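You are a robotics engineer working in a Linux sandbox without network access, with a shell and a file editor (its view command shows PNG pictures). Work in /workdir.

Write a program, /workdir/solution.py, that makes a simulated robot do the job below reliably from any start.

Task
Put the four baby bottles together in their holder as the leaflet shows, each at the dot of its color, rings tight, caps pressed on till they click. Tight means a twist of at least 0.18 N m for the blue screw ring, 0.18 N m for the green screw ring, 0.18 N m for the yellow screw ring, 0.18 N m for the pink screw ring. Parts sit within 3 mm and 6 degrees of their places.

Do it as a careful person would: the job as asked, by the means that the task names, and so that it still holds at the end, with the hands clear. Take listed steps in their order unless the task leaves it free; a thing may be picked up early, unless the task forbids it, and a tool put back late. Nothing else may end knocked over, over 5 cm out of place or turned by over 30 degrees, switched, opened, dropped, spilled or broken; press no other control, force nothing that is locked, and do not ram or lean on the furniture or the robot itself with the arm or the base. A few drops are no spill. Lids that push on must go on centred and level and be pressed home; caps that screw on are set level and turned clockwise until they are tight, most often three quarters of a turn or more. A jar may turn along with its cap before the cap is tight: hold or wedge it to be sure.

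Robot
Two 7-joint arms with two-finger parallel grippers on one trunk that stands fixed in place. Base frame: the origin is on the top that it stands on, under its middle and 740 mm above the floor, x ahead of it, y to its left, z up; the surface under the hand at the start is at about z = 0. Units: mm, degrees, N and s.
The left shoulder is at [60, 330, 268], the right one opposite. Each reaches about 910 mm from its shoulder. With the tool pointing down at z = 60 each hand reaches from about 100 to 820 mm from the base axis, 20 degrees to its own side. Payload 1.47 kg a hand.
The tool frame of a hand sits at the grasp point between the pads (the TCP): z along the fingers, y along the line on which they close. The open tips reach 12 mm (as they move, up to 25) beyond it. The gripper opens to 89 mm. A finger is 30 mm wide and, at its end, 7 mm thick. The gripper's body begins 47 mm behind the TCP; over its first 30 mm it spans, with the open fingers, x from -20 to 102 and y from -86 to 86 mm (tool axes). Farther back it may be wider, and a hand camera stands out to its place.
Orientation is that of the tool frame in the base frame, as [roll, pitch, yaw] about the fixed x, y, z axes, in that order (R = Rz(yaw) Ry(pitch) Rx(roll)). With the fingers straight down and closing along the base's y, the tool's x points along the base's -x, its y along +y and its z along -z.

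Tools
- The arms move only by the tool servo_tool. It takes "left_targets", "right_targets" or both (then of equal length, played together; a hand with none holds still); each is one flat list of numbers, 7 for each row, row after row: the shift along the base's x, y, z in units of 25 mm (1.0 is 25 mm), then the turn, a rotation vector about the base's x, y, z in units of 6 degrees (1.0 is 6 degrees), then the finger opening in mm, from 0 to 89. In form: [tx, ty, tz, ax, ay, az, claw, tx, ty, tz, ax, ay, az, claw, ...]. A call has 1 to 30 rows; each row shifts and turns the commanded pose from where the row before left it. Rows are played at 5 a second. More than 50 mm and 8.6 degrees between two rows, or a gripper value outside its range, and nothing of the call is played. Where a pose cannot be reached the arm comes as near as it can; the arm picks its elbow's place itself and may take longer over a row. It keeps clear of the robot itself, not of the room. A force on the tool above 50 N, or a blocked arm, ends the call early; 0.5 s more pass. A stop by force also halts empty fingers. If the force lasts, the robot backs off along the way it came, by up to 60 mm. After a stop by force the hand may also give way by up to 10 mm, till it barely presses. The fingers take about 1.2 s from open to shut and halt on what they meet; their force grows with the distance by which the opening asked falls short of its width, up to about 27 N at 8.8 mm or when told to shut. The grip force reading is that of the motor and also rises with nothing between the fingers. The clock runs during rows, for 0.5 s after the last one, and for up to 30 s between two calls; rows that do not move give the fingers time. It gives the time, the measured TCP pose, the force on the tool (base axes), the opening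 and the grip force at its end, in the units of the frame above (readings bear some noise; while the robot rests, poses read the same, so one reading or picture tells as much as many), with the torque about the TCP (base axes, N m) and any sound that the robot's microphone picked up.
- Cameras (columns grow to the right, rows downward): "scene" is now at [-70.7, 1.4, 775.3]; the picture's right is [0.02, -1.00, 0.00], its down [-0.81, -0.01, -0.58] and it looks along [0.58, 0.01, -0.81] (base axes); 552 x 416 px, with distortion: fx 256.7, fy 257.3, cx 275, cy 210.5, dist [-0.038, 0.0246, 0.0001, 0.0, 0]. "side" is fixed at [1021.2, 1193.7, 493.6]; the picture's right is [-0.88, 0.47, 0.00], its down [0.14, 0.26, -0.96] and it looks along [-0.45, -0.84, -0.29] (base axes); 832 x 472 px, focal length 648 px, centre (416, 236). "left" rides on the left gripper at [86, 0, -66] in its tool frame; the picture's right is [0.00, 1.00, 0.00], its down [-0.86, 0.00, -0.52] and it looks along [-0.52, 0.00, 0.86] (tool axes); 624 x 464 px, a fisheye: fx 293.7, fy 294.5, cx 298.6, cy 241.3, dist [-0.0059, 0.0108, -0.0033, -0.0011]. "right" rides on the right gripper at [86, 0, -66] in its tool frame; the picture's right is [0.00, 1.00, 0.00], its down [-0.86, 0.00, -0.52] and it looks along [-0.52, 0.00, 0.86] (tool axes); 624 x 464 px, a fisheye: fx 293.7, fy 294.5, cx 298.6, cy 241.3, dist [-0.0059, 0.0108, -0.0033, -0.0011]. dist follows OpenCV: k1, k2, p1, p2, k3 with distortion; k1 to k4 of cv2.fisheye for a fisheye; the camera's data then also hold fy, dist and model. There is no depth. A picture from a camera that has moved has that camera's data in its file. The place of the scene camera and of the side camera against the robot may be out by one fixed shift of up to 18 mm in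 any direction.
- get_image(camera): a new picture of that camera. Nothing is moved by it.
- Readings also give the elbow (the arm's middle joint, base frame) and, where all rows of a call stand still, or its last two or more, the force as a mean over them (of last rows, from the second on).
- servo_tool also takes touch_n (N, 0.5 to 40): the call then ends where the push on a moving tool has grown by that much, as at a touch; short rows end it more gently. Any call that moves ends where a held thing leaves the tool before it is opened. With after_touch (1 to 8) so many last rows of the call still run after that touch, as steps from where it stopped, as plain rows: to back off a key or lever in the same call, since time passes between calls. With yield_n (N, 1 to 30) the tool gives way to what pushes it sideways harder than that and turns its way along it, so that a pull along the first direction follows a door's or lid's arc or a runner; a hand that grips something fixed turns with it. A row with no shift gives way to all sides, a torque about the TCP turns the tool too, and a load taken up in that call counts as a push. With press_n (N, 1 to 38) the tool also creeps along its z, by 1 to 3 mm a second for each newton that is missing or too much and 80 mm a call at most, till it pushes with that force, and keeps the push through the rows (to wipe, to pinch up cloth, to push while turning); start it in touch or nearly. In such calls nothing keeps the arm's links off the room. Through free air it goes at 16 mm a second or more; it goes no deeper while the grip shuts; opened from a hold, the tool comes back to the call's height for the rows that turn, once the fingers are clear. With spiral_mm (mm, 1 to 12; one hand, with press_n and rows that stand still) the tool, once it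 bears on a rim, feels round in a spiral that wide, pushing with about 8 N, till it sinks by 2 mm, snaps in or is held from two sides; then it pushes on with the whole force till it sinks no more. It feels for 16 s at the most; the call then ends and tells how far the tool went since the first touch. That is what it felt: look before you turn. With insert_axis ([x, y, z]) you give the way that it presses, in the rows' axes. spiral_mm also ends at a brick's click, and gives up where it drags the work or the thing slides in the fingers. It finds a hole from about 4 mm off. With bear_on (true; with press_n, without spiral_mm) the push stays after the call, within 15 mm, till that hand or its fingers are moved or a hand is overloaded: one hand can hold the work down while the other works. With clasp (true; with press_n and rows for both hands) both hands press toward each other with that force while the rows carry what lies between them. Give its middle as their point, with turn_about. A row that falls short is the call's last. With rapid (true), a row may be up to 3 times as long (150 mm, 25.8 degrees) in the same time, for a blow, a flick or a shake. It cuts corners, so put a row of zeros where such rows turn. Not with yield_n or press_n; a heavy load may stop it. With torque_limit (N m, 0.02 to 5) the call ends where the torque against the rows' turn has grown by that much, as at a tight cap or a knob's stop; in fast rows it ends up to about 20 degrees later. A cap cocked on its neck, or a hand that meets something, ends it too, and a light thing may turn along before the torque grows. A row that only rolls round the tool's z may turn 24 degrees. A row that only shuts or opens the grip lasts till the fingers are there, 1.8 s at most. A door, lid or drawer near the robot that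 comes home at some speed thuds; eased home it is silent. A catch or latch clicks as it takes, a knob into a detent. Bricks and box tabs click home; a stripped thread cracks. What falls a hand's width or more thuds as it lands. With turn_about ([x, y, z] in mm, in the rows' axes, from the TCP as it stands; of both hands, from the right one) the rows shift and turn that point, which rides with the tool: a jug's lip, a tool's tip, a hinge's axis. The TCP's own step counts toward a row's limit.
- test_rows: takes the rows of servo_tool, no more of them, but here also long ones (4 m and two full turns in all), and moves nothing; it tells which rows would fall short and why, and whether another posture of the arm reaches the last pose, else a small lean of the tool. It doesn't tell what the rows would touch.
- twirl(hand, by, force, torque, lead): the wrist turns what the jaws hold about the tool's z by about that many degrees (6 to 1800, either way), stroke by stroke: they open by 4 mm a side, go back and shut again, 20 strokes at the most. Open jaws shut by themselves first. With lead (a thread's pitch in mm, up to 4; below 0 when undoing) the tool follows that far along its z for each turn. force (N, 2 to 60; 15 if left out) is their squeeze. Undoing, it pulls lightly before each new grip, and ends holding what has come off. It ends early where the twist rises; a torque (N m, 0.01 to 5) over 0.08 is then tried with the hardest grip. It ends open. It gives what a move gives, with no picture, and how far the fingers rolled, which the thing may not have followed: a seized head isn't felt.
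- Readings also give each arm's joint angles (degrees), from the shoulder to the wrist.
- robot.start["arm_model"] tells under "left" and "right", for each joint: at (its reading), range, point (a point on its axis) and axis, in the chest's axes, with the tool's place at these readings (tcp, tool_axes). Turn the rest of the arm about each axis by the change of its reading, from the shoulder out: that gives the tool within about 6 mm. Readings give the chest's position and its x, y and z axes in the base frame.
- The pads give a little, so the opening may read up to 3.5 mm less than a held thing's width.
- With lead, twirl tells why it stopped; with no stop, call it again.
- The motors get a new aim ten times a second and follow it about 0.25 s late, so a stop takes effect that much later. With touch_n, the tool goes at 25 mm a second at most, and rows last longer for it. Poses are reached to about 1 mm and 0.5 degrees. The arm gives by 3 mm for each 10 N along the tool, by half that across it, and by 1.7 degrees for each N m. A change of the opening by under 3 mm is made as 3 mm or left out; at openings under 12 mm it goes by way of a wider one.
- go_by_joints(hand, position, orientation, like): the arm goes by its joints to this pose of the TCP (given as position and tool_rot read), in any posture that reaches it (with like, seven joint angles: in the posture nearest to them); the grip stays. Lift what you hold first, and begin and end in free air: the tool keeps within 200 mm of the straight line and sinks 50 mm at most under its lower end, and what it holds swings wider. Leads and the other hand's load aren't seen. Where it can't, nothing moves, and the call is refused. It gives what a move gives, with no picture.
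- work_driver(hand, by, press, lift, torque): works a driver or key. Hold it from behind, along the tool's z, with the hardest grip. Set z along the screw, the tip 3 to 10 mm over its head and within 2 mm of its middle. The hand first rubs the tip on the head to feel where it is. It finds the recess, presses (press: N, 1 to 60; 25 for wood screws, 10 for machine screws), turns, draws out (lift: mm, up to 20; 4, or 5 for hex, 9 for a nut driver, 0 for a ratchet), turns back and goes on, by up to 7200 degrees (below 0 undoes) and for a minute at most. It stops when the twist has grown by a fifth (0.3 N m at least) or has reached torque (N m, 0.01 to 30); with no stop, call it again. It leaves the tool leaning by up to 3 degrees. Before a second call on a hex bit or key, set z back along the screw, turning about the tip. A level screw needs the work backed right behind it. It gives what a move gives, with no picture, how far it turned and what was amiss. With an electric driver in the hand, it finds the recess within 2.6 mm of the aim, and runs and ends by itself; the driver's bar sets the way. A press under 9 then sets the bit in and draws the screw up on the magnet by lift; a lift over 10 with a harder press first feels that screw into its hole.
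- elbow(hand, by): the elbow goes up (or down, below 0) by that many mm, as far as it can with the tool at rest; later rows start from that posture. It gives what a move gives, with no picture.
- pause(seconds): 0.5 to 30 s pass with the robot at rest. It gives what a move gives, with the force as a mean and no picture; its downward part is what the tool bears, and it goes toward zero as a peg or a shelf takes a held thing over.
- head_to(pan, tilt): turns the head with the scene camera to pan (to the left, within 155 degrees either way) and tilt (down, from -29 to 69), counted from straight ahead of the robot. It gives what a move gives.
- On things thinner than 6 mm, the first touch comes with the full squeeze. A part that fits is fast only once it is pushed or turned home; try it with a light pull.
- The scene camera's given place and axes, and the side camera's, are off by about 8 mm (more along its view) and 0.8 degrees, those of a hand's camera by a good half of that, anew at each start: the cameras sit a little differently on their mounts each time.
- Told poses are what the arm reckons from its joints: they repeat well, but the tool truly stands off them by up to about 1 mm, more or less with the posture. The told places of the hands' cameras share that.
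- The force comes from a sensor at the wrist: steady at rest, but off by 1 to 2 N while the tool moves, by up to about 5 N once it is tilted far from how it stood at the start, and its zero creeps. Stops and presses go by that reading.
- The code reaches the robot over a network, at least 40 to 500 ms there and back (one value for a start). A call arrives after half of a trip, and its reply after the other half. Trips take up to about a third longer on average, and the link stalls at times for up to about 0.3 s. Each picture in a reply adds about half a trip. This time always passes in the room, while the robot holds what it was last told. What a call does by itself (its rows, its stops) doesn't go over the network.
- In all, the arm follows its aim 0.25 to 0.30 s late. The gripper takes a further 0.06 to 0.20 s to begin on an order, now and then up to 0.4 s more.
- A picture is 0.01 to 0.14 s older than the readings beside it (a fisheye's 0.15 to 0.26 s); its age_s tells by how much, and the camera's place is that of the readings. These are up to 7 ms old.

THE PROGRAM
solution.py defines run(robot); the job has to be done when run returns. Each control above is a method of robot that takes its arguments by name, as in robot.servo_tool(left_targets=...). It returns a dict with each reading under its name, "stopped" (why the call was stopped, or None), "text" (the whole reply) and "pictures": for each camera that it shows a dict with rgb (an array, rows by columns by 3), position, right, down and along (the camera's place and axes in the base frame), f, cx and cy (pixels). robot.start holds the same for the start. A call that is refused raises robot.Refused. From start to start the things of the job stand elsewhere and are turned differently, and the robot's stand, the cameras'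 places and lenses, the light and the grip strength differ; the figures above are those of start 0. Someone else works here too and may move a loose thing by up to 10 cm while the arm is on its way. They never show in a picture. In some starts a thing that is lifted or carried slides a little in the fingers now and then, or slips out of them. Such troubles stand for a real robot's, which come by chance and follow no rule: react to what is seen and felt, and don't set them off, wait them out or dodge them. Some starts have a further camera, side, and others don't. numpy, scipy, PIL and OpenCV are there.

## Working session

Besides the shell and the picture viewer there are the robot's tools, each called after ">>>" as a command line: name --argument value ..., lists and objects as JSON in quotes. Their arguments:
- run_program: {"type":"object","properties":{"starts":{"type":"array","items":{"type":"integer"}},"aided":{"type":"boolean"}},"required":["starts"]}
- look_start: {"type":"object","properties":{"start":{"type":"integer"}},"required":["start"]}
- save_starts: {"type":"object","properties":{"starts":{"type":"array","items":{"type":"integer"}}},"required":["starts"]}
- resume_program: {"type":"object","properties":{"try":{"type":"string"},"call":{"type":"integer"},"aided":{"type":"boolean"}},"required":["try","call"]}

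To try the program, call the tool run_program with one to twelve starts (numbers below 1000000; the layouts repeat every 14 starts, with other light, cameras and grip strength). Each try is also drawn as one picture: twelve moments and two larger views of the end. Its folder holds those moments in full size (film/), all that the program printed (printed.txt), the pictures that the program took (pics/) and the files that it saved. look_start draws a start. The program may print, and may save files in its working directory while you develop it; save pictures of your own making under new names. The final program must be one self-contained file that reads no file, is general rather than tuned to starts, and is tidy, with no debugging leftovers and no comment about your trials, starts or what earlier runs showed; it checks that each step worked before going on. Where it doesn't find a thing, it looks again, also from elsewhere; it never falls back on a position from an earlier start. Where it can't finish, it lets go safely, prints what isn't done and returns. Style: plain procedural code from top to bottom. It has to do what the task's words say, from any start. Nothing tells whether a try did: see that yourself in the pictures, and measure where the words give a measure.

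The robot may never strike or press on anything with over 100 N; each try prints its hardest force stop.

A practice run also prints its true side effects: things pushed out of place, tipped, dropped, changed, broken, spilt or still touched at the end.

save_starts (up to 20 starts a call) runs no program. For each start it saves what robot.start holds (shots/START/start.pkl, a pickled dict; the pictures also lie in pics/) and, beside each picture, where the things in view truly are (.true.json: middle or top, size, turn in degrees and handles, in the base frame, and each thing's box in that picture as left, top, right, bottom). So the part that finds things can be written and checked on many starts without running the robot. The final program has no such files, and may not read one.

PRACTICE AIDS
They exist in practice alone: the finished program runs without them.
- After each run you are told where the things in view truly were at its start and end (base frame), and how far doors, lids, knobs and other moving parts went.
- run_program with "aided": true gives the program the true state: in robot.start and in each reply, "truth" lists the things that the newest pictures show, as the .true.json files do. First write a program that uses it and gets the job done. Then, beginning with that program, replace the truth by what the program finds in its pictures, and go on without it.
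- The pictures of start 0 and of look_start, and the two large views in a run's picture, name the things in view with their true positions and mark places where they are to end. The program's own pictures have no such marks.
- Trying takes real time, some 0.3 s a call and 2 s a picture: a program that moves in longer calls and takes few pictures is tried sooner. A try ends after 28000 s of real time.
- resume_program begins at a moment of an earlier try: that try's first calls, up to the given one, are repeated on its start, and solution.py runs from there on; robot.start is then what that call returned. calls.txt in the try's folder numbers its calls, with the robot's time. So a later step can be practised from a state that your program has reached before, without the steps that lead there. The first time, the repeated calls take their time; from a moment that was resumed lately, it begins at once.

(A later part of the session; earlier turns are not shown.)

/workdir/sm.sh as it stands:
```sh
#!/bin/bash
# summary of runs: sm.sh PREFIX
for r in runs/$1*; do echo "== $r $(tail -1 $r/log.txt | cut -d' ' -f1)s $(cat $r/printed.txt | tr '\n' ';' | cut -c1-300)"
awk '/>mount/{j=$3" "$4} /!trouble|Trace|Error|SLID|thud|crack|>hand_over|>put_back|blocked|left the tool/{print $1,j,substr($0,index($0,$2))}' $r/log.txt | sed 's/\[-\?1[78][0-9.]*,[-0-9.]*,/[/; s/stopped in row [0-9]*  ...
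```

```bash
cd /workdir; cat src/head.py src/motion.py
```

```text
"""Assemble four baby bottles in their holder: bottles, vent tubes, nipples, rings, caps."""
import itertools

import cv2
import numpy as np
from scipy.optimize import least_squares
from scipy.spatial.transform import Rotation

HANDS = ("left", "right")
SIDE = {"left": 1, "right": -1}
OTHER = {"left": "right", "right": "left"}
SHOULDER = {"left": np.array([60.0, 330.0, 268.0]), "right": np.array([60.0, -330.0, 268.0])}
UP = np.array([0.0, 0.0, 1.0])
OPEN = 88.0
PARK_Z = 320.0
SAFE_Z = 200.0
# Distances from an arm's foot: the least and the most at which it works, below which its wrist has to be flipped,
# and up to which it can push firmly.
NEAREST = 130.0
REACH = 700.0
CRAMPED = 240.0
STRONG = 650.0
# Joint angles in the usual posture and with the wrist flipped, the tool being at one and the same place.
USUAL = np.array([0.0, -40.0, 0.0, 143.0, 0.0, 77.0, 50.0])
FLIPPED = np.array([-60.0, -15.0, 49.0, 118.0, -168.0, -72.0, -146.0])

COLOURS = ("pink", "yellow", "green", "blue")
# Hue (from, to) and saturation (from, to) of each tint, after white balance.
TINTS = {"pink": (-60, 10, 0.2, 9), "yellow": (43, 70, 0.5, 9), "green": (80, 165, 0.2, 9), "blue": (190, 240, 0.22, 9),
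         "cream": (28, 65, 0.12, 0.65), "white": (-60, 300, 0, 0.28)}
# The edges that a round thing shows from above. Each is the outline round some circles (radius, height over its foot).
EDGES = {
    "well": [[(32.8, 22)], [(27.4, 22)]],
    "bottle": [[(26.2, 0), (27.3, 3.5), (27.1, 73.5), (20.4, 100)], [(20.2, 100)], [(17.2, 100)]],
    "tube": [[(20.2, 73), (20.2, 74.5)], [(9.7, 78)]],
    "nipple": [[(20, 0), (20.4, 1.5)], [(13.9, 2), (14, 12.5), (11, 19), (5, 27), (4.8, 33), (2.5, 36)]],
    "ring": [[(25.8, 0), (26.4, 10), (23.2, 18.5)], [(23.4, 18.5)], [(14.3, 18.5)]],
    "cap": [[(26, 0), (26.7, 19), (25, 29), (20.5, 38.5), (15.5, 44), (6, 46)]],
}
# A circle (radius, height) on which a thing shows its tint.
SKIN = {"bottle": (22, 80), "tube": (13, 73), "nipple": (7, 12), "ring": (19, 18), "cap": (12, 30)}
PLATE_Z = 10.0
DOT_RADIUS = 6.0
DOT_Z = 10.8
DOT_PITCH = 84.7
DOT_TO_WELL = 41.6
# The parts in the leaflet's order. height: foot to top; depth: foot to TCP in the grip; wide, shut: openings asked
# before and in the grip; gap: opening that results; hover, carry: TCP heights; meet, seat: height of the foot where
# the part first bears on the one below, and where it ends.
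PARTS = {
    "bottle": dict(height=100, depth=70.0, wide=72, shut=0, gap=52.8, hover=175, carry=200, lead=30, meet=10.0, seat=10.0, under="well"),
    "tube": dict(height=78, depth=98.0, wide=34, shut=0, gap=20.1, hover=165, carry=238, lead=76, meet=42.7, seat=40.0, under="bottle"),
    "nipple": dict(height=36, depth=28.8, wide=44, shut=18, gap=19.5, hover=105, carry=200, lead=10, meet=117.4, seat=113.0, under="tube"),
    "ring": dict(height=18.5, depth=24.0, wide=68, shut=0, gap=51.9, hover=100, carry=200, lead=44, meet=107.5, seat=99.0, under="nipple"),
    "cap": dict(height=46, depth=32.5, wide=70, shut=46, gap=50.4, hover=115, carry=205, lead=40, meet=113.0, seat=112.0, under="ring"),
}
SLIDE = 9.0
FIRM = 40.0
THREAD = 4.0
TWIST = 0.24
RING_STEP = 46.5
LEDGE_GRIP = 36.2

state = {"aim": {}, "grip": {}, "mount": {}, "heard": [], "views": []}


class Trouble(Exception):
    """A step did not go as it should."""


# ---------------------------------------------------------------- moving the arms

def turn(vector):
    """Rotation matrix of a rotation vector in degrees."""
    return Rotation.from_rotvec(np.radians(vector)).as_matrix()


def upright(yaw):
    """Tool orientation with the fingers down and the camera toward the given bearing."""
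    return turn(yaw * UP) @ np.diag([1.0, -1.0, -1.0])


def bearing(vector):
    return np.degrees(np.arctan2(vector[1], vector[0]))


def heading(angle):
    return np.array([np.cos(np.radians(angle)), np.sin(np.radians(angle))])


def wrap(angle):
    return (angle + 180.0) % 360.0 - 180.0


def at(xy, z):
    return np.array([xy[0], xy[1], z], float)


def apart(one, other):
    """Level distance between places."""
    return np.linalg.norm(one[..., :2] - other[..., :2], axis=-1)


def reading(hand, name):
    return np.array(state["last"][f"{hand}_{name}"], float)


def pose(hand):
    return reading(hand, "position"), Rotation.from_euler("xyz", reading(hand, "tool_rot"), degrees=True).as_matrix()


def tip(gap):
    """How far the fingertips reach beyond the TCP at this opening."""
    return np.sqrt(55.0 ** 2 - (gap / 2 - 9.0) ** 2) - 30.0


def holding():
    """Whether the fingers still hold what they took."""
    if not state["held"]:
        return False
    hand = state["held"]["hand"]
    return reading(hand, "grasp_force") > 1.0 and reading(hand, "finger_gap") > state["held"]["gap"] - 4.0


def play(hand, poses, **options):
    """Lead the commanded pose through poses, one row each. Returns why it stopped, or None."""
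    rows = []
    for position, rotation in poses:
        before, facing = state["aim"][hand]
        spin = np.degrees(Rotation.from_matrix(rotation @ facing.T).as_rotvec())
        rows.append([*(position - before) / 25.0, *spin / 6.0, state["grip"][hand]])
        state["aim"][hand] = position, rotation
    for first in range(0, len(rows), 30):
        targets = [float(value) for row in rows[first:first + 30] for value in row]
        state["last"] = state["robot"].servo_tool(**{f"{hand}_targets": targets}, **options)
        state["heard"] += [line for line in state["last"]["text"].split("\n") if line.startswith("heard")]
        if state["held"] and not holding():
            raise Trouble(f"the {state['held']['kind']} slipped out")
        if state["last"]["stopped"]:
            state["aim"][hand] = pose(hand)
            return state["last"]["stopped"]
    return None


def line(hand, position, rotation=None, step=30.0, rest=0):
    """Poses along the straight way from the commanded pose, and some at rest at its end."""
    start, facing = state["aim"][hand]
    rotation = facing if rotation is None else rotation
    spin = np.degrees(Rotation.from_matrix(rotation @ facing.T).as_rotvec())
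    count = int(max(np.linalg.norm(position - start) / step, np.linalg.norm(spin) / 8.0)) + 1
    shares = np.minimum(np.arange(1, count + rest + 1) / count, 1.0)
    return [(start + (position - start) * share, turn(spin * share) @ facing) for share in shares]


def move(hand, position, rotation=None, step=30.0, rest=0, **options):
    """Move straight through free air, making up for what the arm stood off its aim."""
    state["aim"][hand] = pose(hand)
    return play(hand, line(hand, position, rotation, step, rest), **options)


def around(hand, radius, angle, z):
    """A place by its distance and bearing from the arm's foot."""
    return at(SHOULDER[hand][:2] + radius * heading(angle), z)


def within(hand, place, near=NEAREST, far=REACH):
    """The place, brought to between these distances from the arm's foot, and into reach at its height."""
    far = min(far, 74.0 + np.sqrt(645.0 ** 2 - (place[2] - 21.0) ** 2))
    return around(hand, np.clip(apart(place, SHOULDER[hand]), near, far), bearing(place - SHOULDER[hand]), place[2])


def reaches(hand, place):
    return NEAREST - 12.0 < apart(place, SHOULDER[hand]) < REACH and apart(place, SHOULDER[OTHER[hand]]) > 135.0


def cramped(hand, place):
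    """Close to its own foot the arm has to work with the wrist flipped outward."""
    return apart(place, SHOULDER[hand]) < CRAMPED


def flipped(hand):
    return reading(hand, "joint angles")[5] < 0.0


def yaw_range(hand, place):
    """The least and the greatest yaw that suit the wrist at this place."""
    middle = bearing(place - SHOULDER[hand])
    if not cramped(hand, place):
        return middle - 80.0, middle + 80.0
    widest = np.clip((apart(place, SHOULDER[hand]) - 92.0) * 1.33, 30.0, 130.0)
    return tuple(sorted(middle + SIDE[hand] * np.array([20.0, widest])))


def swing(hand, position, yaw, height):
    """Rise, swing round the arm's own foot at a safe height, and sink to a place in free air."""
    start, facing = state["aim"][hand] = pose(hand)
    foot = SHOULDER[hand]
    wrist = 0.0 if flipped(hand) else SIDE[hand] * reading(hand, "joint angles")[6]
    angles = np.array([bearing(start - foot), bearing(position - foot)])
    radii = np.array([apart(start, foot), apart(position, foot)])
    yaws = angles + [wrist + wrap(bearing(facing[:, 0]) - angles[0] - wrist), wrap(yaw - angles[1])]
    heights = np.maximum([start[2], position[2]], height)
    poses = line(hand, at(start, heights[0]), upright(yaws[0]), 40.0)
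    length = np.linalg.norm([np.ptp(radii), np.ptp(heights), radii.max() * np.radians(np.ptp(angles))])
    count = int(max(length / 40.0, np.ptp(yaws) / 8.0)) + 1
    for share in np.arange(1, count + 1) / count:
        angle, radius, z, spin = (ends[0] + (ends[1] - ends[0]) * share for ends in (angles, radii, heights, yaws))
        poses.append((around(hand, radius, angle, z), upright(spin)))
    count = int((heights[1] - position[2]) / 30.0) + 1
    poses += [(at(position, z), upright(yaw)) for z in np.linspace(heights[1], position[2], count + 1)[1:]]
    stopped = play(hand, [(within(hand, place, 0.0), rotation) for place, rotation in poses + poses[-1:]])
    if stopped or np.linalg.norm(reading(hand, "position") - position) > 6.0:
        raise Trouble(f"the {hand} hand did not get to {position.round()}: {stopped or 'out of reach'}")


def tool_at(hand, joints):
    """The tool's pose at these joint angles."""
    model = state["model"][hand]
    position, rotation = np.array(model["tcp"]), np.array(model["tool_axes"]).T
    for zero, point, axis, angle in reversed(list(zip(model["at"], model["point"], model["axis"], joints))):
        spin = turn((angle - zero) * np.array(axis))
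        position, rotation = point + spin @ (position - point), spin @ rotation
    return position + state["last"]["chest position"], rotation


def change_posture(hand, goal, height):
    """Take the arm to these joint angles in the free air ahead of it, in shorter steps where a long one is refused."""
    position, rotation = tool_at(hand, goal)
    swing(hand, position, bearing(rotation[:, 0]), height)
    start, share, step = reading(hand, "joint angles"), 0.0, 0.125 if state["held"] else 1.0
    while share < 1.0:
        joints = start + (goal - start) * min(share + step, 1.0)
        position, rotation = tool_at(hand, joints)
        angles = Rotation.from_matrix(rotation).as_euler("xyz", degrees=True)
        try:
            state["last"] = state["robot"].go_by_joints(hand=hand, position=position.tolist(), orientation=angles.tolist(),
                                                        like=joints.tolist())
            share += step
        except state["robot"].Refused:
            step /= 2.0
            if step < 0.01:
                raise Trouble(f"the {hand} arm could not change its posture") from None
    state["aim"][hand] = pose(hand)


def travel(hand, position, yaw, height=SAFE_Z, work=None):
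    """Bring the hand to a position, in the posture for the place where it is to work."""
    flip = cramped(hand, position if work is None else work)
    twisted = not flip and not state["held"] and abs(reading(hand, "joint angles")[2]) > 55.0
    if twisted or flipped(hand) != flip:
        change_posture(hand, FLIPPED if flip else USUAL, height)
    swing(hand, within(hand, position), yaw, height)


def roll(hand, yaw):
    """Turn the wrist alone to this yaw."""
    position, rotation = state["aim"][hand]
    middle = bearing(position - SHOULDER[hand])
    by = wrap(yaw - middle) - wrap(bearing(rotation[:, 0]) - middle)
    angles = np.linspace(0.0, by, int(abs(by) / 23.0) + 2)[1:]
    play(hand, [(position, turn(-angle * rotation[:, 2]) @ rotation) for angle in [*angles, by]])


def fingers(hand, gap):
    """Open or shut the fingers; returns the opening that they come to."""
    state["grip"][hand] = gap
    play(hand, [state["aim"][hand]] * 2)
    return float(reading(hand, "finger_gap"))


def park(hand):
    place = around(hand, 380.0, SIDE[hand] * 20.0, PARK_Z)
    if np.linalg.norm(reading(hand, "position") - place) > 10.0:
        travel(hand, place, 0.0, 260.0)


def sink(hand, goal, guard, slowly=0.0):
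    """Go down to the goal, the last stretch slowly; True if the hand met something on the way."""
    rotation = state["aim"][hand][1]
    if 0.0 < slowly < reading(hand, "position")[2] - goal[2] and move(hand, goal + slowly * UP, rotation, step=5.0, touch_n=guard):
        return True
    return bool(move(hand, goal, rotation, step=1.5 if slowly else 5.0, rest=1, touch_n=guard))


def rise(hand, z):
    position, rotation = pose(hand)
    return move(hand, at(position, max(z, position[2])), upright(bearing(rotation[:, 0])), step=20.0)


def give(hand):
    """How far the tool shifts (mm) and tilts (degrees) for each newton that pushes it up."""
    position, elbow = reading(hand, "position"), reading(hand, "elbow")
    wrist = position + at((-76.0 if flipped(hand) else 76.0) * heading(bearing(elbow - position)), 247.0)
    shift, tilt = 0.28 * UP, np.zeros(3)
    for joint, softness in ((SHOULDER[hand], 1.04), (elbow, 0.77), (wrist, 3.64)):
        lever = (position - joint) / 1000.0
        bend = softness * np.cross(lever, UP)
        shift, tilt = shift + np.cross(bend, lever), tilt + np.degrees(bend / 1000.0)
    return shift, tilt


def loaded(hand, position, yaw, force):
    """The aim that keeps the tool upright at this place while it pushes down with this force."""
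    shift, tilt = give(hand)
    return position - force * shift, turn(-force * tilt) @ upright(yaw)


def press(hand, position, yaw, force, zero):
    """Push straight down from a place in touch; returns the place from which that push holds."""
    for goal in (force,) * 5 if force < 25.0 else (22.0, force, force, force, force):
        if play(hand, line(hand, *loaded(hand, position, yaw, goal), step=3.0, rest=2)):
            raise Trouble("the push was stopped")
        missing = goal - (reading(hand, "ft_force")[2] - zero)
        if goal == force and abs(missing) < 2.0:
            break
        position = position - np.clip(missing * give(hand)[0][2], -3.0, 3.0) * UP
    return position


def ease(hand, position, yaw):
    """Take the push off."""
    play(hand, line(hand, position, upright(yaw), step=5.0, rest=1))
```

```bash
cd /workdir; cat src/vision.py src/debug.py
```

```text
# ---------------------------------------------------------------- seeing

def mounted(view, mount):
    """The view with its camera shifted (mm) and turned (degrees) along the camera's own axes."""
    told = view["told"]
    axes = Rotation.from_matrix(np.stack([told["right"], told["down"], told["along"]], 1)).as_matrix()
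    return dict(view, eye=told["position"] + axes @ mount[:3], axes=axes @ turn(mount[3:]))


def develop(picture, mount):
    """A hand camera's picture with its tints and its field of edges (directions doubled, contrast evened out)."""
    light = np.log(cv2.GaussianBlur(picture["rgb"].astype(np.float32), (0, 0), 0.8) + 4.0)
    red, green, blue = np.moveaxis(light, -1, 0)
    chroma = red - (green + blue) / 2 + 0.866j * (green - blue)
    palest = light.min(-1)
    grey = chroma[palest >= np.percentile(palest, 75)]
    white = np.median(grey.real) + 1j * np.median(grey.imag)
    hue, depth = (np.angle(chroma - white, deg=True) + 60) % 360 - 60, np.abs(chroma - white)
    tints = {name: ((hue >= a) & (hue <= b) & (depth >= c) & (depth <= d) & (light.max(-1) > 3.3)).astype(np.float32)
             for name, (a, b, c, d) in TINTS.items()}
    light = np.dstack([light.mean(-1), chroma.real, chroma.imag]).astype(np.float32)
    slope = cv2.Scharr(light, -1, 1, 0) + 1j * cv2.Scharr(light, -1, 0, 1)
    edges = (slope ** 2) @ np.array([1.0, 0.5, 0.5], np.float32)
    edges /= cv2.GaussianBlur(np.abs(edges), (0, 0), 2.0) + 3.0 * np.median(np.abs(edges[palest >= np.median(palest)]))
    return mounted({"told": picture, "tints": tints, "depth": depth, "gone": [], "edges": np.dstack([edges.real, edges.imag])}, mount)


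def look(hand):
    picture = state["robot"].get_image(camera=hand)["pictures"][hand]
    return develop(picture, state["mount"].get(hand, np.zeros(6)))


def project(view, points):
    """Pixels of points given in the base frame."""
    lens = view["told"]
    x, y, z = np.moveaxis((points - view["eye"]) @ view["axes"], -1, 0)
    radial = np.hypot(x, y) + 1e-9
    angle = np.arctan2(radial, z)
    scale = angle * np.polyval([*lens["dist"][::-1], 1.0], angle ** 2) / radial
    return np.stack([lens["cx"] + lens["f"] * x * scale, lens["cy"] + lens["fy"] * y * scale], -1)


def unproject(view, pixels, z):
    """Points at the given height that show at these pixels."""
    lens = view["told"]
    x, y = (pixels[..., 0] - lens["cx"]) / lens["f"], (pixels[..., 1] - lens["cy"]) / lens["fy"]
    angle = radial = np.hypot(x, y) + 1e-9
    for _ in range(4):
        angle = radial / np.polyval([*lens["dist"][::-1], 1.0], angle ** 2)
    rays = np.stack([x / radial * np.sin(angle), y / radial * np.sin(angle), np.cos(angle)], -1) @ view["axes"].T
    return view["eye"] + rays * ((z - view["eye"][2]) / np.minimum(rays[..., 2:], -1e-3))


def sample(image, pixels):
    return np.concatenate([cv2.remap(image, pixels[first:first + 30000].astype(np.float32), None, cv2.INTER_LINEAR)
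                           for first in range(0, len(pixels), 30000)])


def spokes(count):
    return np.vstack([heading(np.arange(count) * 360.0 / count), np.zeros(count)]).T


def outlines(view, kind, places, lean, count):
    """Points on the edges of a thing at each of the places, and the edges' directions there."""
    outward, axis = spokes(count) @ lean.T, lean[:, 2]
    offsets = places - view["eye"]
    points = []
    for circles in EDGES[kind]:
        radii, heights = np.array(circles, float).T
        outer = (((offsets @ outward.T)[..., None] + radii) / (-(offsets @ axis)[:, None, None] - heights)).argmax(-1)
        points.append(places[:, None] + radii[outer, None] * outward + heights[outer, None] * axis)
    return np.concatenate(points, 1), np.tile(np.cross(axis, outward), (len(points), 1))


def match(view, kind, places, lean=np.eye(3), count=48):
    """How well the picture's edges follow those of a thing at each of the places: 0 by chance, over 1 at best."""
    points, along = outlines(view, kind, places, lean, count)
    pixels = project(view, points)
    run = (project(view, points + 0.1 * along) - pixels) @ np.array([1.0, 1j])
    edges = sample(view["edges"], pixels) @ np.array([1.0, 1j])
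    return -(edges * (run.conj() / np.abs(run)) ** 2).real.mean(1)


def tinted(view, kind, tint, places):
    """The share of a thing at each of the places that has this tint."""
    radius, height = SKIN[kind]
    return sample(view["tints"][tint], project(view, places[:, None] + radius * spokes(10) + height * UP)).mean(1)


def grid(middle, span, step):
    steps = np.arange(-(span // step), span // step + 1) * step
    return middle + np.stack(np.meshgrid(steps, steps, [0.0]), -1).reshape(-1, 3)


def fit(view, kind, near, span):
    """The level place near the given one that a thing fits best, and how well."""
    for step in (1.0, 0.2):
        places = grid(near, span, step)
        scores = match(view, kind, places)
        near, span = places[scores.argmax()], 1.1
    return near, scores.max()


def filled(view, kind, tint, place, lean=np.eye(3)):
    """How well the tint fills the outline of a thing at this place and keeps within it, from 0 to 1."""
    pixels = project(view, outlines(view, kind, place[None], lean, 48)[0][0, :48])
    middle = (pixels.min(0) + pixels.max(0)) / 2
    sizes = np.array([0.2, 0.5, 0.82, 1.25])[:, None, None]
    core, half, brim, beyond = sample(view["tints"][tint], middle + sizes * (pixels - middle)).mean(1)
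    inside = brim if kind in ("ring", "bottle") else brim * (core + half) / 2
    return np.sqrt(inside) * (1.0 - beyond if tint in COLOURS else 1.0)


def search(view, kind, tint, span=450.0, near=None):
    """The likeliest places of a thing that stands on a board, as (score, place), the best first."""
    step = (view["eye"][2] - PLATE_Z - SKIN[kind][1]) / 130.0
    places = grid(at(view["eye"] if near is None else near, PLATE_Z + (3.0 if kind == "tube" else 0)), span, step)
    places = places[tinted(view, kind, tint, places) > 0.45]
    found = []
    if len(places):
        scores = match(view, kind, places, count=16)
        while len(found) < 12 and scores.max() > 0.3:
            place, score = fit(view, kind, places[scores.argmax()], step)
            found.append((score * filled(view, kind, tint, place), place))
            scores[np.linalg.norm(places - place, axis=1) < 20.0] = 0.0
    return sorted(found, key=lambda item: -item[0])


def fit_heights(view, kind, near):
    """Like fit, once for a foot on a board and once for one on the table; the thing stays on the line of sight."""
    middle = near + SKIN[kind][1] * UP - view["eye"]
    return [fit(view, kind, near - middle * drop / middle[2], 3.0) for drop in ((0.0,) if kind == "tube" else (0.0, PLATE_Z))]


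def dots(view):
    """Pixel and place of everything that looks like a dot on the holder, by colour."""
    found = {colour: [] for colour in COLOURS}
    for colour in COLOURS:
        count, labels, stats, _ = cv2.connectedComponentsWithStats(view["tints"][colour].astype(np.uint8))
        for label in np.flatnonzero((stats[:, 4] > 20) & (stats[:, 4] < 4000)):
            rows, columns = np.nonzero(labels == label)
            weights = view["depth"][rows, columns]
            core = weights > 0.55 * np.percentile(weights, 80)
            pixels = np.stack([columns, rows], 1)
            radii = 2 * np.sqrt(np.abs(np.linalg.eigvalsh(np.cov(unproject(view, pixels[core], DOT_Z)[:, :2].T))))
            if np.all(np.abs(radii - DOT_RADIUS) < 1.5):
                pixel = np.average(pixels, 0, weights)
                found[colour].append((pixel, unproject(view, pixel, DOT_Z)))
    return found




# ---- development wrapper
import pickle, traceback, time as _time
LOG = open('log.txt', 'w'); REC = []; CTX = []
np.set_printoptions(precision=1, suppress=True, linewidth=250)
def _f(x):
    if isinstance(x, dict): return '{..}'
    if isinstance(x, (tuple, list)): return '(' + ' '.join(_f(y) for y in x) + ')'
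    if isinstance(x, np.ndarray): return '[' + ','.join(f'{y:.1f}' for y in x.ravel()) + ']' if x.size < 9 else 'M'
    if isinstance(x, (float, np.floating)): return f'{x:.2f}'
    return str(x)[:150]
def log(*a): print(f"{state['last']['time_s']:.0f}", ' ' * len(CTX), *[x if isinstance(x, str) else _f(x) for x in a], file=LOG, flush=True)
def _wrap(name, enter=True, only=None):
    f = globals()[name]
    def g(*a, **k):
        show = only is None or CTX and CTX[-1] in only
        if enter and show: log('>' + name, a)
        CTX.append(name)
        try: r = f(*a, **k)
        except Trouble as e:
            if show: log('!' + name, str(e))
            raise
        finally: CTX.pop()
        if show and r is not None: log('<' + name, *([] if enter else [a]), r)
        return r
    globals()[name] = g
_play, _look, _run = play, look, run
def play(hand, poses, **o):
    r = _play(hand, poses, **o); l = state['last']; _truth(l)
    odd = [x for x in l['text'].split('\n') if 'short' in x or not x.startswith(('left', 'right', 'chest', 'head', 'time_s', 'stopped', 'hardest', 'stops')) and x.strip()]
    if r or odd or CTX and CTX[-1] in ('press', 'stroke', 'sink', 'fingers', 'ease', 'roll'):
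        log('.' + (CTX[-1] if CTX else ''), reading(hand, 'position'), reading(hand, 'tool_rot'), 'F', reading(hand, 'ft_force'), 'Mz', l[hand + '_moment'][2], 'g', l[hand + '_finger_gap'], l[hand + '_grasp_force'], (r or '').split('; the commanded')[0][-90:], ' '.join(odd)[-250:] + (str(l[hand + '_joint angles']) if 'short' in l['text'] else ''))
    return r
def _truth(reply):
    if not state['held'] or 'truth' not in reply: return
    p, r = pose(state['held']['hand']); kind = state['held']['kind']
    near = [(np.linalg.norm(np.array(t['centre']) - p), i) for i, t in enumerate(reply['truth']) if 'centre' in t and kind in t['name']]
    if not near: return
    t = reply['truth'][min(near)[1]]
    if min(near)[0] < 90: log('TRUE', CTX[-1] if CTX else '', t['name'], (np.array(t['centre']) - p) @ r, 'tilt', t.get('tilt'), 'exp', state['held']['foot'] - PARTS[kind]['height'] / 2 * UP)
    b = [u for u in reply['truth'] if u['name'] == state['job'][1] + ' baby bottle']
    if min(near)[0] < 75 and b and kind != 'bottle' and 'lower' in CTX and np.linalg.norm(np.subtract(t['centre'], b[0]['centre'])[:2]) < 20: log('OFF', kind, np.subtract(t['centre'], b[0]['centre']) @ r)
def look(hand):
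    reply = state['robot'].get_image(camera=hand); _truth(reply)
    v = develop(reply['pictures'][hand], state['mount'].get(hand, np.zeros(6))); REC.append((list(CTX), state.get('job'), hand, v['told'], pose(hand), state['mount'].get(hand), state.get('wells'), state.get('facing'), (state['held'] or {}).get('foot'), reply.get('truth'))); log('look', len(REC) - 1, hand, pose(hand)[0], 'q', reading(hand, 'joint angles').round())
    return v
_mount = mount
ONLY = None
ARM = {'left': {'at': [42.49, 18.37, 4.17, 83.54, -1.34, 78.18, -133.25], 'range': [[-175.0, 175.0], [-116.0, 118.0], [-175.0, 175.0], [-3.0, 181.0], [-175.0, 175.0], [-95.0, 178.0], [-175.0, 175.0]], 'point': [[60.0, 330.0, 0.0], [60.0, 330.0, 0.0], [128.1, 267.6, 278.1], [162.1, 231.2, 261.6], [404.1, -23.2, 267.1], [404.1, -23.2, 267.1], [456.2, -78.5, 170.0]], 'axis': [[0.0, 0.0, -1.0], [0.6755, 0.7374, 0.0], [-0.2324, 0.2129, -0.949], [0.7246, 0.6888, -0.0229], [-0.6708, 0.7126, 0.2055], [0.7281, 0.6855, -0.0001], [0.0005, -0.0003, 1.0]], 'slides': [False, False, False, False, False, False, False], 'tcp': [456.1, -78.4, 20.2], 'tool_axes': [[-1.0, -0.0003, 0.0005], [-0.0003, 1.0, 0.0003], [-0.0005, 0.0003, -1.0]]}, 'right': {'at': [-79.79, -15.29, -7.99, 121.82, -2.22, 73.31, 93.11], 'range': [[-175.0, 175.0], [-116.0, 118.0], [-175.0, 175.0], [-3.0, 181.0], [-175.0, 175.0], [-95.0, 178.0], [-175.0, 175.0]], 'point': [[60.0, -330.0, 0.0], [60.0, -330.0, 0.0], [46.3, -254.0, 282.7], [48.0, -304.6, 296.4], [64.2, -654.6, 272.4], [64.2, -654.6, 272.4], [68.3, -730.5, 175.4]], 'axis': [[0.0, 0.0, 1.0], [0.9842, 0.1773, 0.0], [-0.0468, 0.2595, 0.9646], [0.9984, 0.0436, 0.0367], [0.0523, -0.9566, -0.2867], [0.9985, 0.0547, -0.0004], [-0.0004, -0.0005, -1.0]], 'slides': [False, False, False, False, False, False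, False], 'tcp': [68.2, -730.6, 25.6], 'tool_axes': [[-1.0, -0.0004, 0.0004], [-0.0004, 1.0, -0.0005], [-0.0004, -0.0005, -1.0]]}}
def mount(kind, colour, *a):
    if ONLY and kind not in ONLY and (kind, colour) not in ONLY: return None
    state['job'] = kind, colour
    return _mount(kind, colour, *a)
for n in ('mount', 'calibrate', 'hover', 'pick', 'set_on', 'stroke', 'press_home', 'put_back', 'screw_ring', 'hand_over', 'fasten', 'change_posture', 'lower'):
    if n in globals(): _wrap(n)
for n in ('fit_heights',): _wrap(n, False)
_withdraw = withdraw
def withdraw():
    import sys; log('!trouble', str(sys.exc_info()[1])); _withdraw()
for n in ('press', 'sink', 'fingers', 'ease', 'roll', 'overlook', 'swing', 'search'): _wrap(n, False, ())
_wrap('fit', False, ('set_on', 'fasten', 'hover', 'hand_over'))
def run(robot):
    if 'arm_model' not in robot.start: robot.start['arm_model'] = ARM
    try: _run(robot)
    except Exception: log(traceback.format_exc()); print(traceback.format_exc()[-400:])
    log('mounts', *state['mount'].values())
    pickle.dump(REC, open('rec.pkl', 'wb'))
```

```bash
cd /workdir; cat src/job.py | head -420
```

```text
# ---------------------------------------------------------------- finding the holder and the parts

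def dot_rows(view, order):
    """Sets of dots that lie in a row as the holder's do, each as {number in the row: (pixel, place)}."""
    found = view.setdefault("dots", None) or dots(view)
    view["dots"] = found
    for first, last in itertools.combinations(range(4), 2):
        for (_, one), (_, other) in itertools.product(found[order[first]], found[order[last]]):
            if abs(apart(one, other) / (last - first) - DOT_PITCH) < 5.0:
                places = one + np.outer(np.arange(4) - first, other - one) / (last - first)
                yield {k: dot for k in range(4) for dot in found[order[k]] if apart(dot[1], places[k]) < 4.0}


def wells_from(view, row):
    """The four wells and the bearing from them to their dots, reckoned from the dot nearest to the camera."""
    angle = bearing(row[min(row)][1] - row[max(row)][1]) - 90.0
    nearest = min(row, key=lambda k: apart(row[k][1], view["eye"]))
    places = row[nearest][1] + np.outer(nearest - np.arange(4), at(DOT_PITCH * heading(angle + 90.0), 0.0))
    return places - at(DOT_TO_WELL * heading(angle), 0.0), wrap(angle)


def spot_holder(view):
    """Note where the holder is and, the first time, the order of its colours; returns the dots seen."""
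    if "order" not in state:
        options = [(np.mean([fit(view, "well", place, 4.0)[1] for place in wells_from(view, row)[0]]), order)
                   for order in itertools.permutations(COLOURS) for row in list(dot_rows(view, order))[:1] if len(row) == 4]
        if not options or max(options)[0] < 0.5:
            return None
        state["order"] = max(options)[1]
    row = max(dot_rows(view, state["order"]), key=len, default={})
    if len(row) < 3:
        return None
    state["wells"], state["facing"] = wells_from(view, row)
    return row


def well(colour):
    return state["wells"][state["order"].index(colour)]


def survey():
    """Yield views of the table from one place after another."""
    for hand, radius, angle in (("left", 400, -8), ("right", 380, -10), ("right", 500, 28), ("left", 500, -30),
                                ("right", 340, 45), ("left", 340, -45), ("right", 520, 0), ("left", 460, 10)):
        park(OTHER[hand])
        state["grip"][hand] = OPEN
        try:
            travel(hand, around(hand, radius, angle, PARK_Z), 0.0)
        except Trouble:
            pass
        yield look(hand)


def find_holder():
    for view in survey():
        state["views"].append(view)
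        if spot_holder(view):
            return
    raise Trouble("the holder was not found")


def calibrate(hand):
    """Find how the camera really sits on the hand, from the holder's dots seen from three sides."""
    park(OTHER[hand])
    for _ in range(3):
        facing, seen = state["facing"], []
        middle = state["wells"].mean(0)[:2] + 41.0 * heading(facing) + SIDE[hand] * 40.0 * heading(facing + 90.0)
        for z, yaw in ((240.0, 60.0), (240.0, -60.0), (280.0, 0.0), (150.0, 0.0)):
            travel(hand, within(hand, at(middle, z), 260.0, 620.0), facing + yaw)
            view = look(hand)
            seen += [(view, k, pixel) for k, (pixel, _) in (spot_holder(view) or {}).items()]

        def misses(guess):
            places = at(guess[6:8], DOT_Z) - np.outer(np.arange(4), at(DOT_PITCH * heading(guess[8] + 90.0), 0.0))
            off = [project(mounted(view, guess[:6]), places[k]) - pixel for view, k, pixel in seen]
            return np.concatenate([*off, guess[:3] * 0.04, guess[3:6] * 0.3])

        if len(seen) >= 12:
            first = state["wells"][0][:2] + DOT_TO_WELL * heading(state["facing"])
            best = least_squares(misses, np.r_[np.zeros(6), first, state["facing"]])
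            if best.fun[:-6].std() < 0.7:
                state["mount"][hand] = best.x[:6]
                return
        else:
            find_holder()
    raise Trouble(f"the {hand} camera could not be calibrated")


def tint_of(kind, colour):
    return {"tube": "white", "nipple": "cream"}.get(kind, colour)


def loose(kind, place):
    """Whether a part could be waiting at this place."""
    return (apart(state["wells"], place).min() > 55.0 and min(apart(SHOULDER[hand], place) for hand in HANDS) < REACH)


def sightings(kind, colour):
    """Yield places where the part may be: first from the views at hand, then from new ones."""
    fresh = survey()
    while True:
        hits = [(min(score, 0.85) + score / 10 - apart(place, well(colour)) / 2000.0, place, view) for view in state["views"]
                for score, place in search(view, kind, tint_of(kind, colour)) if score > 0.5 and loose(kind, place)]
        for _, place, view in sorted(hits, key=lambda hit: -hit[0]):
            if all(other != kind or apart(place, gone) > 30.0 for other, gone in view["gone"]):
                yield place
        view = next(fresh, None)
        if view is None:
            return
        state["views"].append(view)


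def forget(kind, place):
    """The views taken so far are out of date at this place."""
    for view in state["views"]:
        view["gone"].append((kind, place))


def clear_yaw(hand, place, wish, low):
    """The yaw nearest to the wish that suits the wrist and, for a low grip, keeps the gripper off the bottles."""
    def merit(yaw):
        x, y = ((state["wells"] - place) @ upright(yaw))[:, :2].T
        gaps = np.hypot(np.maximum(np.abs(x - 41.0) - 61.0, 0.0), np.maximum(np.abs(y) - 86.0, 0.0))
        return low * min(gaps.min(), 50.0) - abs(wrap(yaw - wish)) / 10.0

    least, most = yaw_range(hand, place)
    more = 0.0 if cramped(hand, place) else 40.0
    return max(np.arange(least - more, most + more, 2.0), key=merit)


def close_look(hand, kind, guesses, yaw):
    """Look at the part from just above it; returns the guess of its foot that both views bear out best, or None."""
    part = PARTS[kind]
    above = within(hand, guesses[0][0] + (part["height"] + tip(part["wide"]) + 12.0) * UP)
    move(hand, above, upright(yaw), step=10.0, rest=1, touch_n=6.0)
    view = look(hand)
    fits = [(*fit(view, kind, guess, 3.0), guess, before) for guess, before in guesses]
    place, score, *_ = max(fits, key=lambda item: item[1] + item[3] - apart(item[0], item[2]) / 10.0 + item[0][2] / 100.0)
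    return place if score > 0.6 else None


def hover(hand, kind, colour, place, wish):
    """Look for the part near the place, and go just above it; returns its foot, or None."""
    part, tint = PARTS[kind], tint_of(kind, colour)
    state["grip"][hand] = part["wide"]
    for _ in range(4):
        yaw = clear_yaw(hand, place, wish, part["depth"] < 60)
        travel(hand, at(place[:2] - 20.0 * heading(yaw), part["hover"]), yaw, work=place)
        view = look(hand)
        spot_holder(view)
        hits = [(score if tint in COLOURS else min(score, 0.8) - apart(spot, place) / 1000.0, spot)
                for score, spot in search(view, kind, tint, 130.0, place) if score > 0.55 and loose(kind, spot)]
        if not hits:
            return None
        spot = max(hits, key=lambda hit: hit[0])[1]
        if apart(spot, place) < 15.0:
            foot = close_look(hand, kind, fit_heights(view, kind, spot), yaw)
            if foot is not None:
                return foot
        if not reaches(hand, spot):
            state["views"].append(view)
            return None
        place = spot
    return None


def overlook(hand, colour, z=SAFE_Z):
    """A view from above this well, wherever the holder now is, and the yaw for work there."""
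    for _ in range(3):
        park(OTHER[hand])
        place = well(colour)
        least, most = yaw_range(hand, place)
        yaw = np.clip(state["facing"], least + 5.0, most - 5.0)
        travel(hand, at(place[:2] - 30.0 * heading(yaw), z), yaw, z, place)
        view = look(hand)
        if not spot_holder(view):
            if holding():
                travel(hand, within(hand, at(place[:2] - 30.0 * heading(yaw), PARK_Z), 260.0, 620.0), yaw)
                spot_holder(look(hand))
            else:
                find_holder()
        elif apart(well(colour), place) < 12.0:
            return view, yaw
    raise Trouble("the holder is not in sight")


def on_top(view, kind, colour, level="seat"):
    """Where this kind of part shows as the topmost one in the well, or None."""
    if kind == "well":
        place, score = fit(view, kind, at(well(colour), PLATE_Z), 3.0)
        return place if score > 0.7 else None
    under = PARTS[kind]["under"]
    place, score = fit(view, kind, at(well(colour), PARTS[kind][level]), 3.0)
    rival = fit(view, under, at(well(colour), PARTS[under]["seat"] if under in PARTS else PLATE_Z), 3.0)[1]
    return place if score > max(0.7, rival - 0.2) else None


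# ---------------------------------------------------------------- handling the parts

def pick(hand, kind, place):
    part = PARTS[kind]
    goal = within(hand, place + part["depth"] * UP)
    if kind == "tube":
        sink(hand, goal - 3.0 * UP, 3.0, 7.0)
        felt = reading(hand, "position")[2]
        move(hand, at(goal, felt + 0.8))
        blocked = abs(felt - goal[2]) > 2.5
    else:
        blocked = sink(hand, goal, 6.0)
    if blocked:
        raise Trouble(f"the fingers did not get round the {kind}")
    if abs(fingers(hand, part["shut"]) - part["gap"]) > 3.0:
        fingers(hand, part["wide"])
        raise Trouble(f"the fingers did not close on the {kind}")
    position, rotation = pose(hand)
    state["held"] = {"hand": hand, "kind": kind, "origin": place, "yaw": bearing(rotation[:, 0]), "gap": part["gap"],
                     "foot": (place - position) @ rotation * [1.0, 0.0, 1.0]}
    rise(hand, part["carry"])
    forget(kind, place)


def let_go():
    hand, part = state["held"]["hand"], PARTS[state["held"]["kind"]]
    state["held"] = None
    fingers(hand, min(part["wide"], part["gap"] + 14.0))
    rise(hand, SAFE_Z)


def put_back():
    """Set the held part down where it was taken from."""
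    held = state["held"]
    hand, part = held["hand"], PARTS[held["kind"]]
    goal = held["origin"] - upright(held["yaw"]) @ held["foot"]
    travel(hand, at(goal, part["carry"]), held["yaw"], work=held["origin"])
    sink(hand, goal - 8.0 * UP, 3.0, 18.0)
    let_go()
    state["views"].append(look(hand))


def withdraw():
    """After trouble, get the hands up and clear, with what they still hold."""
    if not holding():
        state["held"] = None
    for hand in HANDS:
        state["aim"][hand] = pose(hand)
        if state["held"] and state["held"]["hand"] == hand:
            rise(hand, PARTS[state["held"]["kind"]]["carry"])
        elif reading(hand, "position")[2] < SAFE_Z - 10.0:
            if reading(hand, "grasp_force") > 1.0 and reading(hand, "finger_gap") > 5.0:
                fingers(hand, min(reading(hand, "finger_gap") + 12.0, OPEN))
            rise(hand, SAFE_Z)


def fetch(kind, colour, wish):
    """Find the part and take it up, if possible with a hand that also reaches its well."""
    for place in itertools.islice(sightings(kind, colour), 6):
        hand = min(HANDS, key=lambda h: (not reaches(h, place), not reaches(h, well(colour)), cramped(h, place),
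                                         cramped(h, well(colour)), apart(SHOULDER[h], place)))
        park(OTHER[hand])
        seen = hover(hand, kind, colour, place, wish)
        if seen is not None:
            return pick(hand, kind, seen)
        forget(kind, place)
    raise Trouble(f"the {kind} was not found")


def lower(hand, kind, goal):
    """Lower the held part till it bears, feeling to each side if it stops early; returns how far it stays short."""
    bottom = goal - (0.0 if kind == "nipple" else SLIDE) * UP
    if not sink(hand, goal + 4.0 * UP, 12.0 if kind in ("bottle", "ring") else 4.0):
        sink(hand, bottom, 5.0, 0.0 if kind in ("bottle", "ring") else 30.0)
    for aside in (*2.0 * spokes(4), np.zeros(3)):
        z = reading(hand, "position")[2]
        if z < goal[2] + 3.0 or kind in ("bottle", "nipple"):
            break
        move(hand, at(goal + aside, z + 3.0), state["aim"][hand][1], rest=1)
        sink(hand, bottom + aside, 5.0, 30.0)
    return reading(hand, "position")[2] - goal[2]


def set_on(colour):
    """Set the held part on what stands in this well, and let go."""
    hand, kind = state["held"]["hand"], state["held"]["kind"]
    part = PARTS[kind]
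    view, yaw = overlook(hand, colour, part["carry"])
    target = on_top(view, part["under"], colour)
    if target is None:
        raise Trouble(f"the place for the {kind} does not show")
    goal = at(target, part["meet"]) - upright(yaw) @ state["held"]["foot"]
    move(hand, at(goal, reading(hand, "position")[2]), upright(yaw), step=15.0, rest=1)
    move(hand, goal + part["lead"] * UP, upright(yaw), step=15.0, rest=1)
    short = lower(hand, kind, goal)
    if short > SLIDE:
        raise Trouble(f"the {kind} met something {short:.0f} mm over its place")
    let_go()


def hand_over(colour):
    """Pass the held part to the other hand by way of a well that waits for such a part, too."""
    hand, kind = OTHER[state["held"]["hand"]], state["held"]["kind"]
    ways = [other for other in state["order"] if state["next"][other] == kind and all(reaches(h, well(other)) for h in HANDS)]
    if kind == "tube" or not ways:
        put_back()
        raise Trouble(f"no hand gets the {kind} to the {colour} well")
    set_on(ways[0])
    state["grip"][hand] = PARTS[kind]["wide"]
    view, yaw = overlook(hand, ways[0])
    place = on_top(view, kind, ways[0], "seat" if kind == "nipple" else "meet")
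    if place is None:
        raise Trouble(f"the {kind} does not show where it was set down")
    move(hand, at(place, SAFE_Z), upright(yaw), step=15.0, rest=1)
    pick(hand, kind, place)


def press_home(hand, kind, axis, yaw):
    """Push a tube or a cap home with the shut fingertips."""
    part = PARTS[kind]
    home = part["seat"] + part["height"] + tip(0.0)
    fingers(hand, 0.0)
    move(hand, at(axis, home + 12.0), upright(yaw), step=15.0, rest=2)
    zero = reading(hand, "ft_force")[2]
    sink(hand, at(axis, home - 4.0), 4.0, 10.0)
    position = at(axis, reading(hand, "position")[2])
    press(hand, position, yaw, FIRM, zero)
    z = reading(hand, "position")[2]
    ease(hand, position, yaw)
    rise(hand, SAFE_Z)
    if z > home + 1.0 or (kind == "cap" and not any("snap" in sound for sound in state["heard"])):
        raise Trouble(f"the {kind} did not go home")


def regrip(hand, axis, z, yaw):
    """Open, roll back to this yaw and take the ring by its upper step, the fingertips just over its ledge."""
    fingers(hand, 58.0)
    roll(hand, yaw)
    for _ in range(4):
        if move(hand, at(axis, z), upright(yaw), step=5.0, rest=1, touch_n=10.0):
            break
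        gap = fingers(hand, 0.0)
        if abs(gap - RING_STEP) < 2.5:
            return z
        fingers(hand, 58.0)
        z += 2.0 if gap > RING_STEP else -3.0
    raise Trouble("the fingers did not close on the ring")


def stroke(hand, position, yaw, end, force, zero):
    """Push the gripped ring down and turn it from one yaw to the other; returns why it stopped and how far it sank."""
    position = press(hand, position, yaw, force, zero)
    before = reading(hand, "position")[2]
    angles = np.linspace(0.0, end - yaw, int(abs(end - yaw) / 8.0) + 2)[1:]
    path = [loaded(hand, position + THREAD * angle / 360.0 * UP, yaw + angle, force) for angle in angles]
    stopped = play(hand, path, torque_limit=TWIST)
    z = reading(hand, "position")[2]
    if not stopped:
        ease(hand, at(position, z), end)
    return stopped, before - z


def screw_ring(hand, colour, axis):
    """Turn the ring down till it is tight. The push keeps the bottle from turning along."""
    least, most = yaw_range(hand, axis)
    tight = PARTS["ring"]["seat"] + LEDGE_GRIP
    state["grip"][hand] = 58.0
    move(hand, at(axis, SAFE_Z - 20.0), step=15.0, rest=2)
    zero = reading(hand, "ft_force")[2]
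    for _ in range(int(1200.0 / (most - least))):
        z = regrip(hand, axis, state["ring"][colour] + LEDGE_GRIP, most)
        last = z - THREAD * (most - least) / 360.0 < tight + 1.5
        stopped, sunk = stroke(hand, at(axis, z), most, least, FIRM if last else 20.0, zero)
        state["ring"][colour] = z - sunk - LEDGE_GRIP
        if stopped and "torque" in stopped and z - sunk < tight + 2.0:
            fingers(hand, 58.0)
            rise(hand, SAFE_Z)
            return
    raise Trouble("the ring did not come tight")


def fasten(hand, kind, colour):
    """See that the part is on its bottle and make it fast; False if it is not there."""
    if not reaches(hand, well(colour)) or (kind in ("tube", "ring", "cap") and apart(SHOULDER[hand], well(colour)) > STRONG):
        hand = OTHER[hand]
    state["grip"][hand] = max(state["grip"][hand], 58.0)
    view, yaw = overlook(hand, colour)
    axis = on_top(view, kind, colour, "seat" if kind == "nipple" else "meet")
    if axis is not None and kind == "ring":
        screw_ring(hand, colour, axis)
    if axis is not None and kind in ("tube", "cap"):
        press_home(hand, kind, axis, yaw)
    return axis is not None


def mount(kind, colour):
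    """Fetch one part, set it on its bottle and make it fast, trying again after trouble; returns what went wrong, or None."""
    state["heard"], hand, placed, wrong = [], None, False, None
    for attempt in range(8):
        try:
            if holding() and attempt % 2 == 0:
                placed = False
                put_back()
            if holding() or not placed:
                if not holding():
                    fetch(kind, colour, 40.0 * (attempt // 2))
                if not reaches(state["held"]["hand"], well(colour)):
                    hand_over(colour)
                hand, placed = state["held"]["hand"], True
                state["ring"][colour] = PARTS["ring"]["meet"]
                set_on(colour)
            placed = fasten(hand, kind, colour)
            if placed:
                return None
            wrong = f"the {kind} does not show on its bottle"
        except Trouble as trouble:
            wrong = str(trouble)
            withdraw()
    if holding():
        put_back()
    return wrong
```

```bash
cd /workdir; cat src/job.py | tail -n +421
```

```text
def assemble():
    find_holder()
    for hand in HANDS[::-1]:
        calibrate(hand)
    for kind, following in zip(PARTS, [*PARTS, None][1:]):
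        for number in (3, 0, 2, 1):
            colour = state["order"][number]
            if state["next"][colour] == kind:
                wrong = mount(kind, colour)
                if wrong:
                    print(f"{colour} bottle: {wrong}")
                else:
                    state["next"][colour] = following


def run(robot):
    state.update(robot=robot, last=robot.start, model=robot.start["arm_model"], held=None, next=dict.fromkeys(COLOURS, "bottle"), ring={})
    for hand in HANDS:
        state["grip"][hand], state["aim"][hand] = OPEN, pose(hand)
    try:
        assemble()
        for hand in HANDS:
            park(hand)
    except (Trouble, robot.Refused) as trouble:
        print(f"stopped: {trouble}")
    for colour, kind in state["next"].items():
        if kind:
            print(f"not done: the {colour} bottle, from its {kind} on")
```

```bash
cd /workdir; ./sm.sh 033 170 16
```

```text
== runs/033_start145 958s 
177 (bottle pink) !trouble the bottle was not found
308 (bottle green) !trouble the bottle was not found
380 (bottle green) !trouble the bottle was not found
460 (bottle green) !trouble the bottle was not found
550 (bottle green) !trouble the bottle was not found
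659 (bottle green) !trouble the bottle was not found
778 (bottle green) !trouble the bottle was not found
901 (bottle green) !trouble the bottle was not found
== runs/033_start159 2257s green bottle: the bottle was not found;not done: the green bottle, from its bottle on;
212 (bottle green) !trouble the bottle was not found
288 (bottle green) !trouble the bottle was not found
373 (bottle green) !trouble the bottle was not found
460 (bottle green) !trouble the bottle was not found
562 (bottle green) !trouble the bottle was not found
670 (bottle green) !trouble the bottle was not found
784 (bottle green) !trouble the bottle was not found
911 (bottle green) !trouble the bottle was not found
956 (bottle yellow) !trouble the right hand did not get to [ 164. -210.  200.]: out of reach
1398 (nipple pink) .fingers [264.1,-12.6,39.1] [0.9] F [1.7,0.0,0.3] Mz 0.05 g 19.00 3.20 the held thing left the tool 
== runs/033_start168 1191s 
389 (nipple blue) .fingers [542.8,224.6,38.8] [-0.8] F [-0.3,0.7,-0.2] Mz 0.03 g 22.00 2.70 the held thing left the tool 
419 (nipple pink) .fingers [541.9,308.9,39.1] [0.5] F [-0.4,0.4,0.8] Mz 0.03 g 19.20 2.90 the held thing left the tool 
829 (ring green) .fingers [449.7,-50.5,144.7] [35.5] F [1.0,-0.7,1.1] Mz 0.02 g 34.40 28.00 the held thing left the tool 
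== runs/033_start169 1089s 
== runs/033_start170 936s yellow bottle: the left hand did not get to [166.  11. 165.]: out of reach;not done: the yellow bottle, from its tube on;
318 (tube yellow) !trouble the tube slipped out
322 (tube yellow) .swing [373.6,31.4,199.8] [-6.3] F [0.5,-1.0,0.5] Mz 0.00 g 57.60 0.00  heard: thud, thud
326 (tube yellow) !trouble the right hand did not get to [142. -80. 165.]: out of reach
331 (tube yellow) !trouble the right hand did not get to [142. -80. 165.]: out of reach
336 (tube yellow) !trouble the right hand did not get to [154. -87. 165.]: out of reach
340 (tube yellow) !trouble the right hand did not get to [154. -87. 165.]: out of reach
362 (tube yellow) !trouble the left hand did not get to [166.  11. 165.]: out of reach
363 (tube yellow) .mount [168.7,11.1,183.7] [165.6] F [2.7,0.2,1.6] Mz 0.02 g 29.20 0.00 the held thing left the tool 
367 (tube yellow) !trouble the left hand did not get to [166.  11. 165.]: out of reach
== runs/033_start171 1130s 
== runs/033_start172 1396s 
386 (tube yellow) !trouble the tube slipped out
389 (tube yellow) .swing [521.0,-506.0,163.9] [0.1] F [0.1,0.1,0.2] Mz 0.01 g 33.50 0.00  heard: thud
561 (nipple yellow) !trouble the fingers did not close on the nipple
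== runs/033_start174 1158s 
== runs/033_start175 6s stopped: the right hand did not get to [ 417. -460.  320.]: stopped in row 25 (right hand): the arm was blocked (forearm on something outside); the commanded pose is now the measured one;not done: the pink bottle, from its bottle on;not done: the yellow bottle, from its bottle on;not done: the green
6  .swing [435.0,-456.8,314.2] [-12.4] F [0.1,0.1,0.1] Mz -0.01 g 88.80 0.10 the arm was blocked (forearm on something outside) the right forearm leant on something, up t
6  !swing the right hand did not get to [ 417. -460.  320.]: the arm was blocked (forearm on something outside); the commanded pose is now the measured one
== runs/033_start176 1197s 
428 (nipple pink) .pick [544.3,307.6,174.0] [-0.4] F [0.3,-0.2,0.6] Mz 0.02 g 26.40 14.90 the held thing left the tool 
436 (nipple pink) !trouble the nipple slipped out
458 (nipple green) !trouble the nipple slipped out
508 (nipple yellow) .fingers [545.4,477.1,39.7] [0.8] F [0.4,-0.6,0.9] Mz 0.01 g 20.40 2.80 the held thing left the tool 
== runs/033_start177 1110s 
== runs/033_start178 1153s 
476 (nipple yellow) .fingers [545.8,478.4,39.4] [-1.2] F [-0.5,0.4,0.6] Mz 0.01 g 19.30 1.50 the held thing left the tool 
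```

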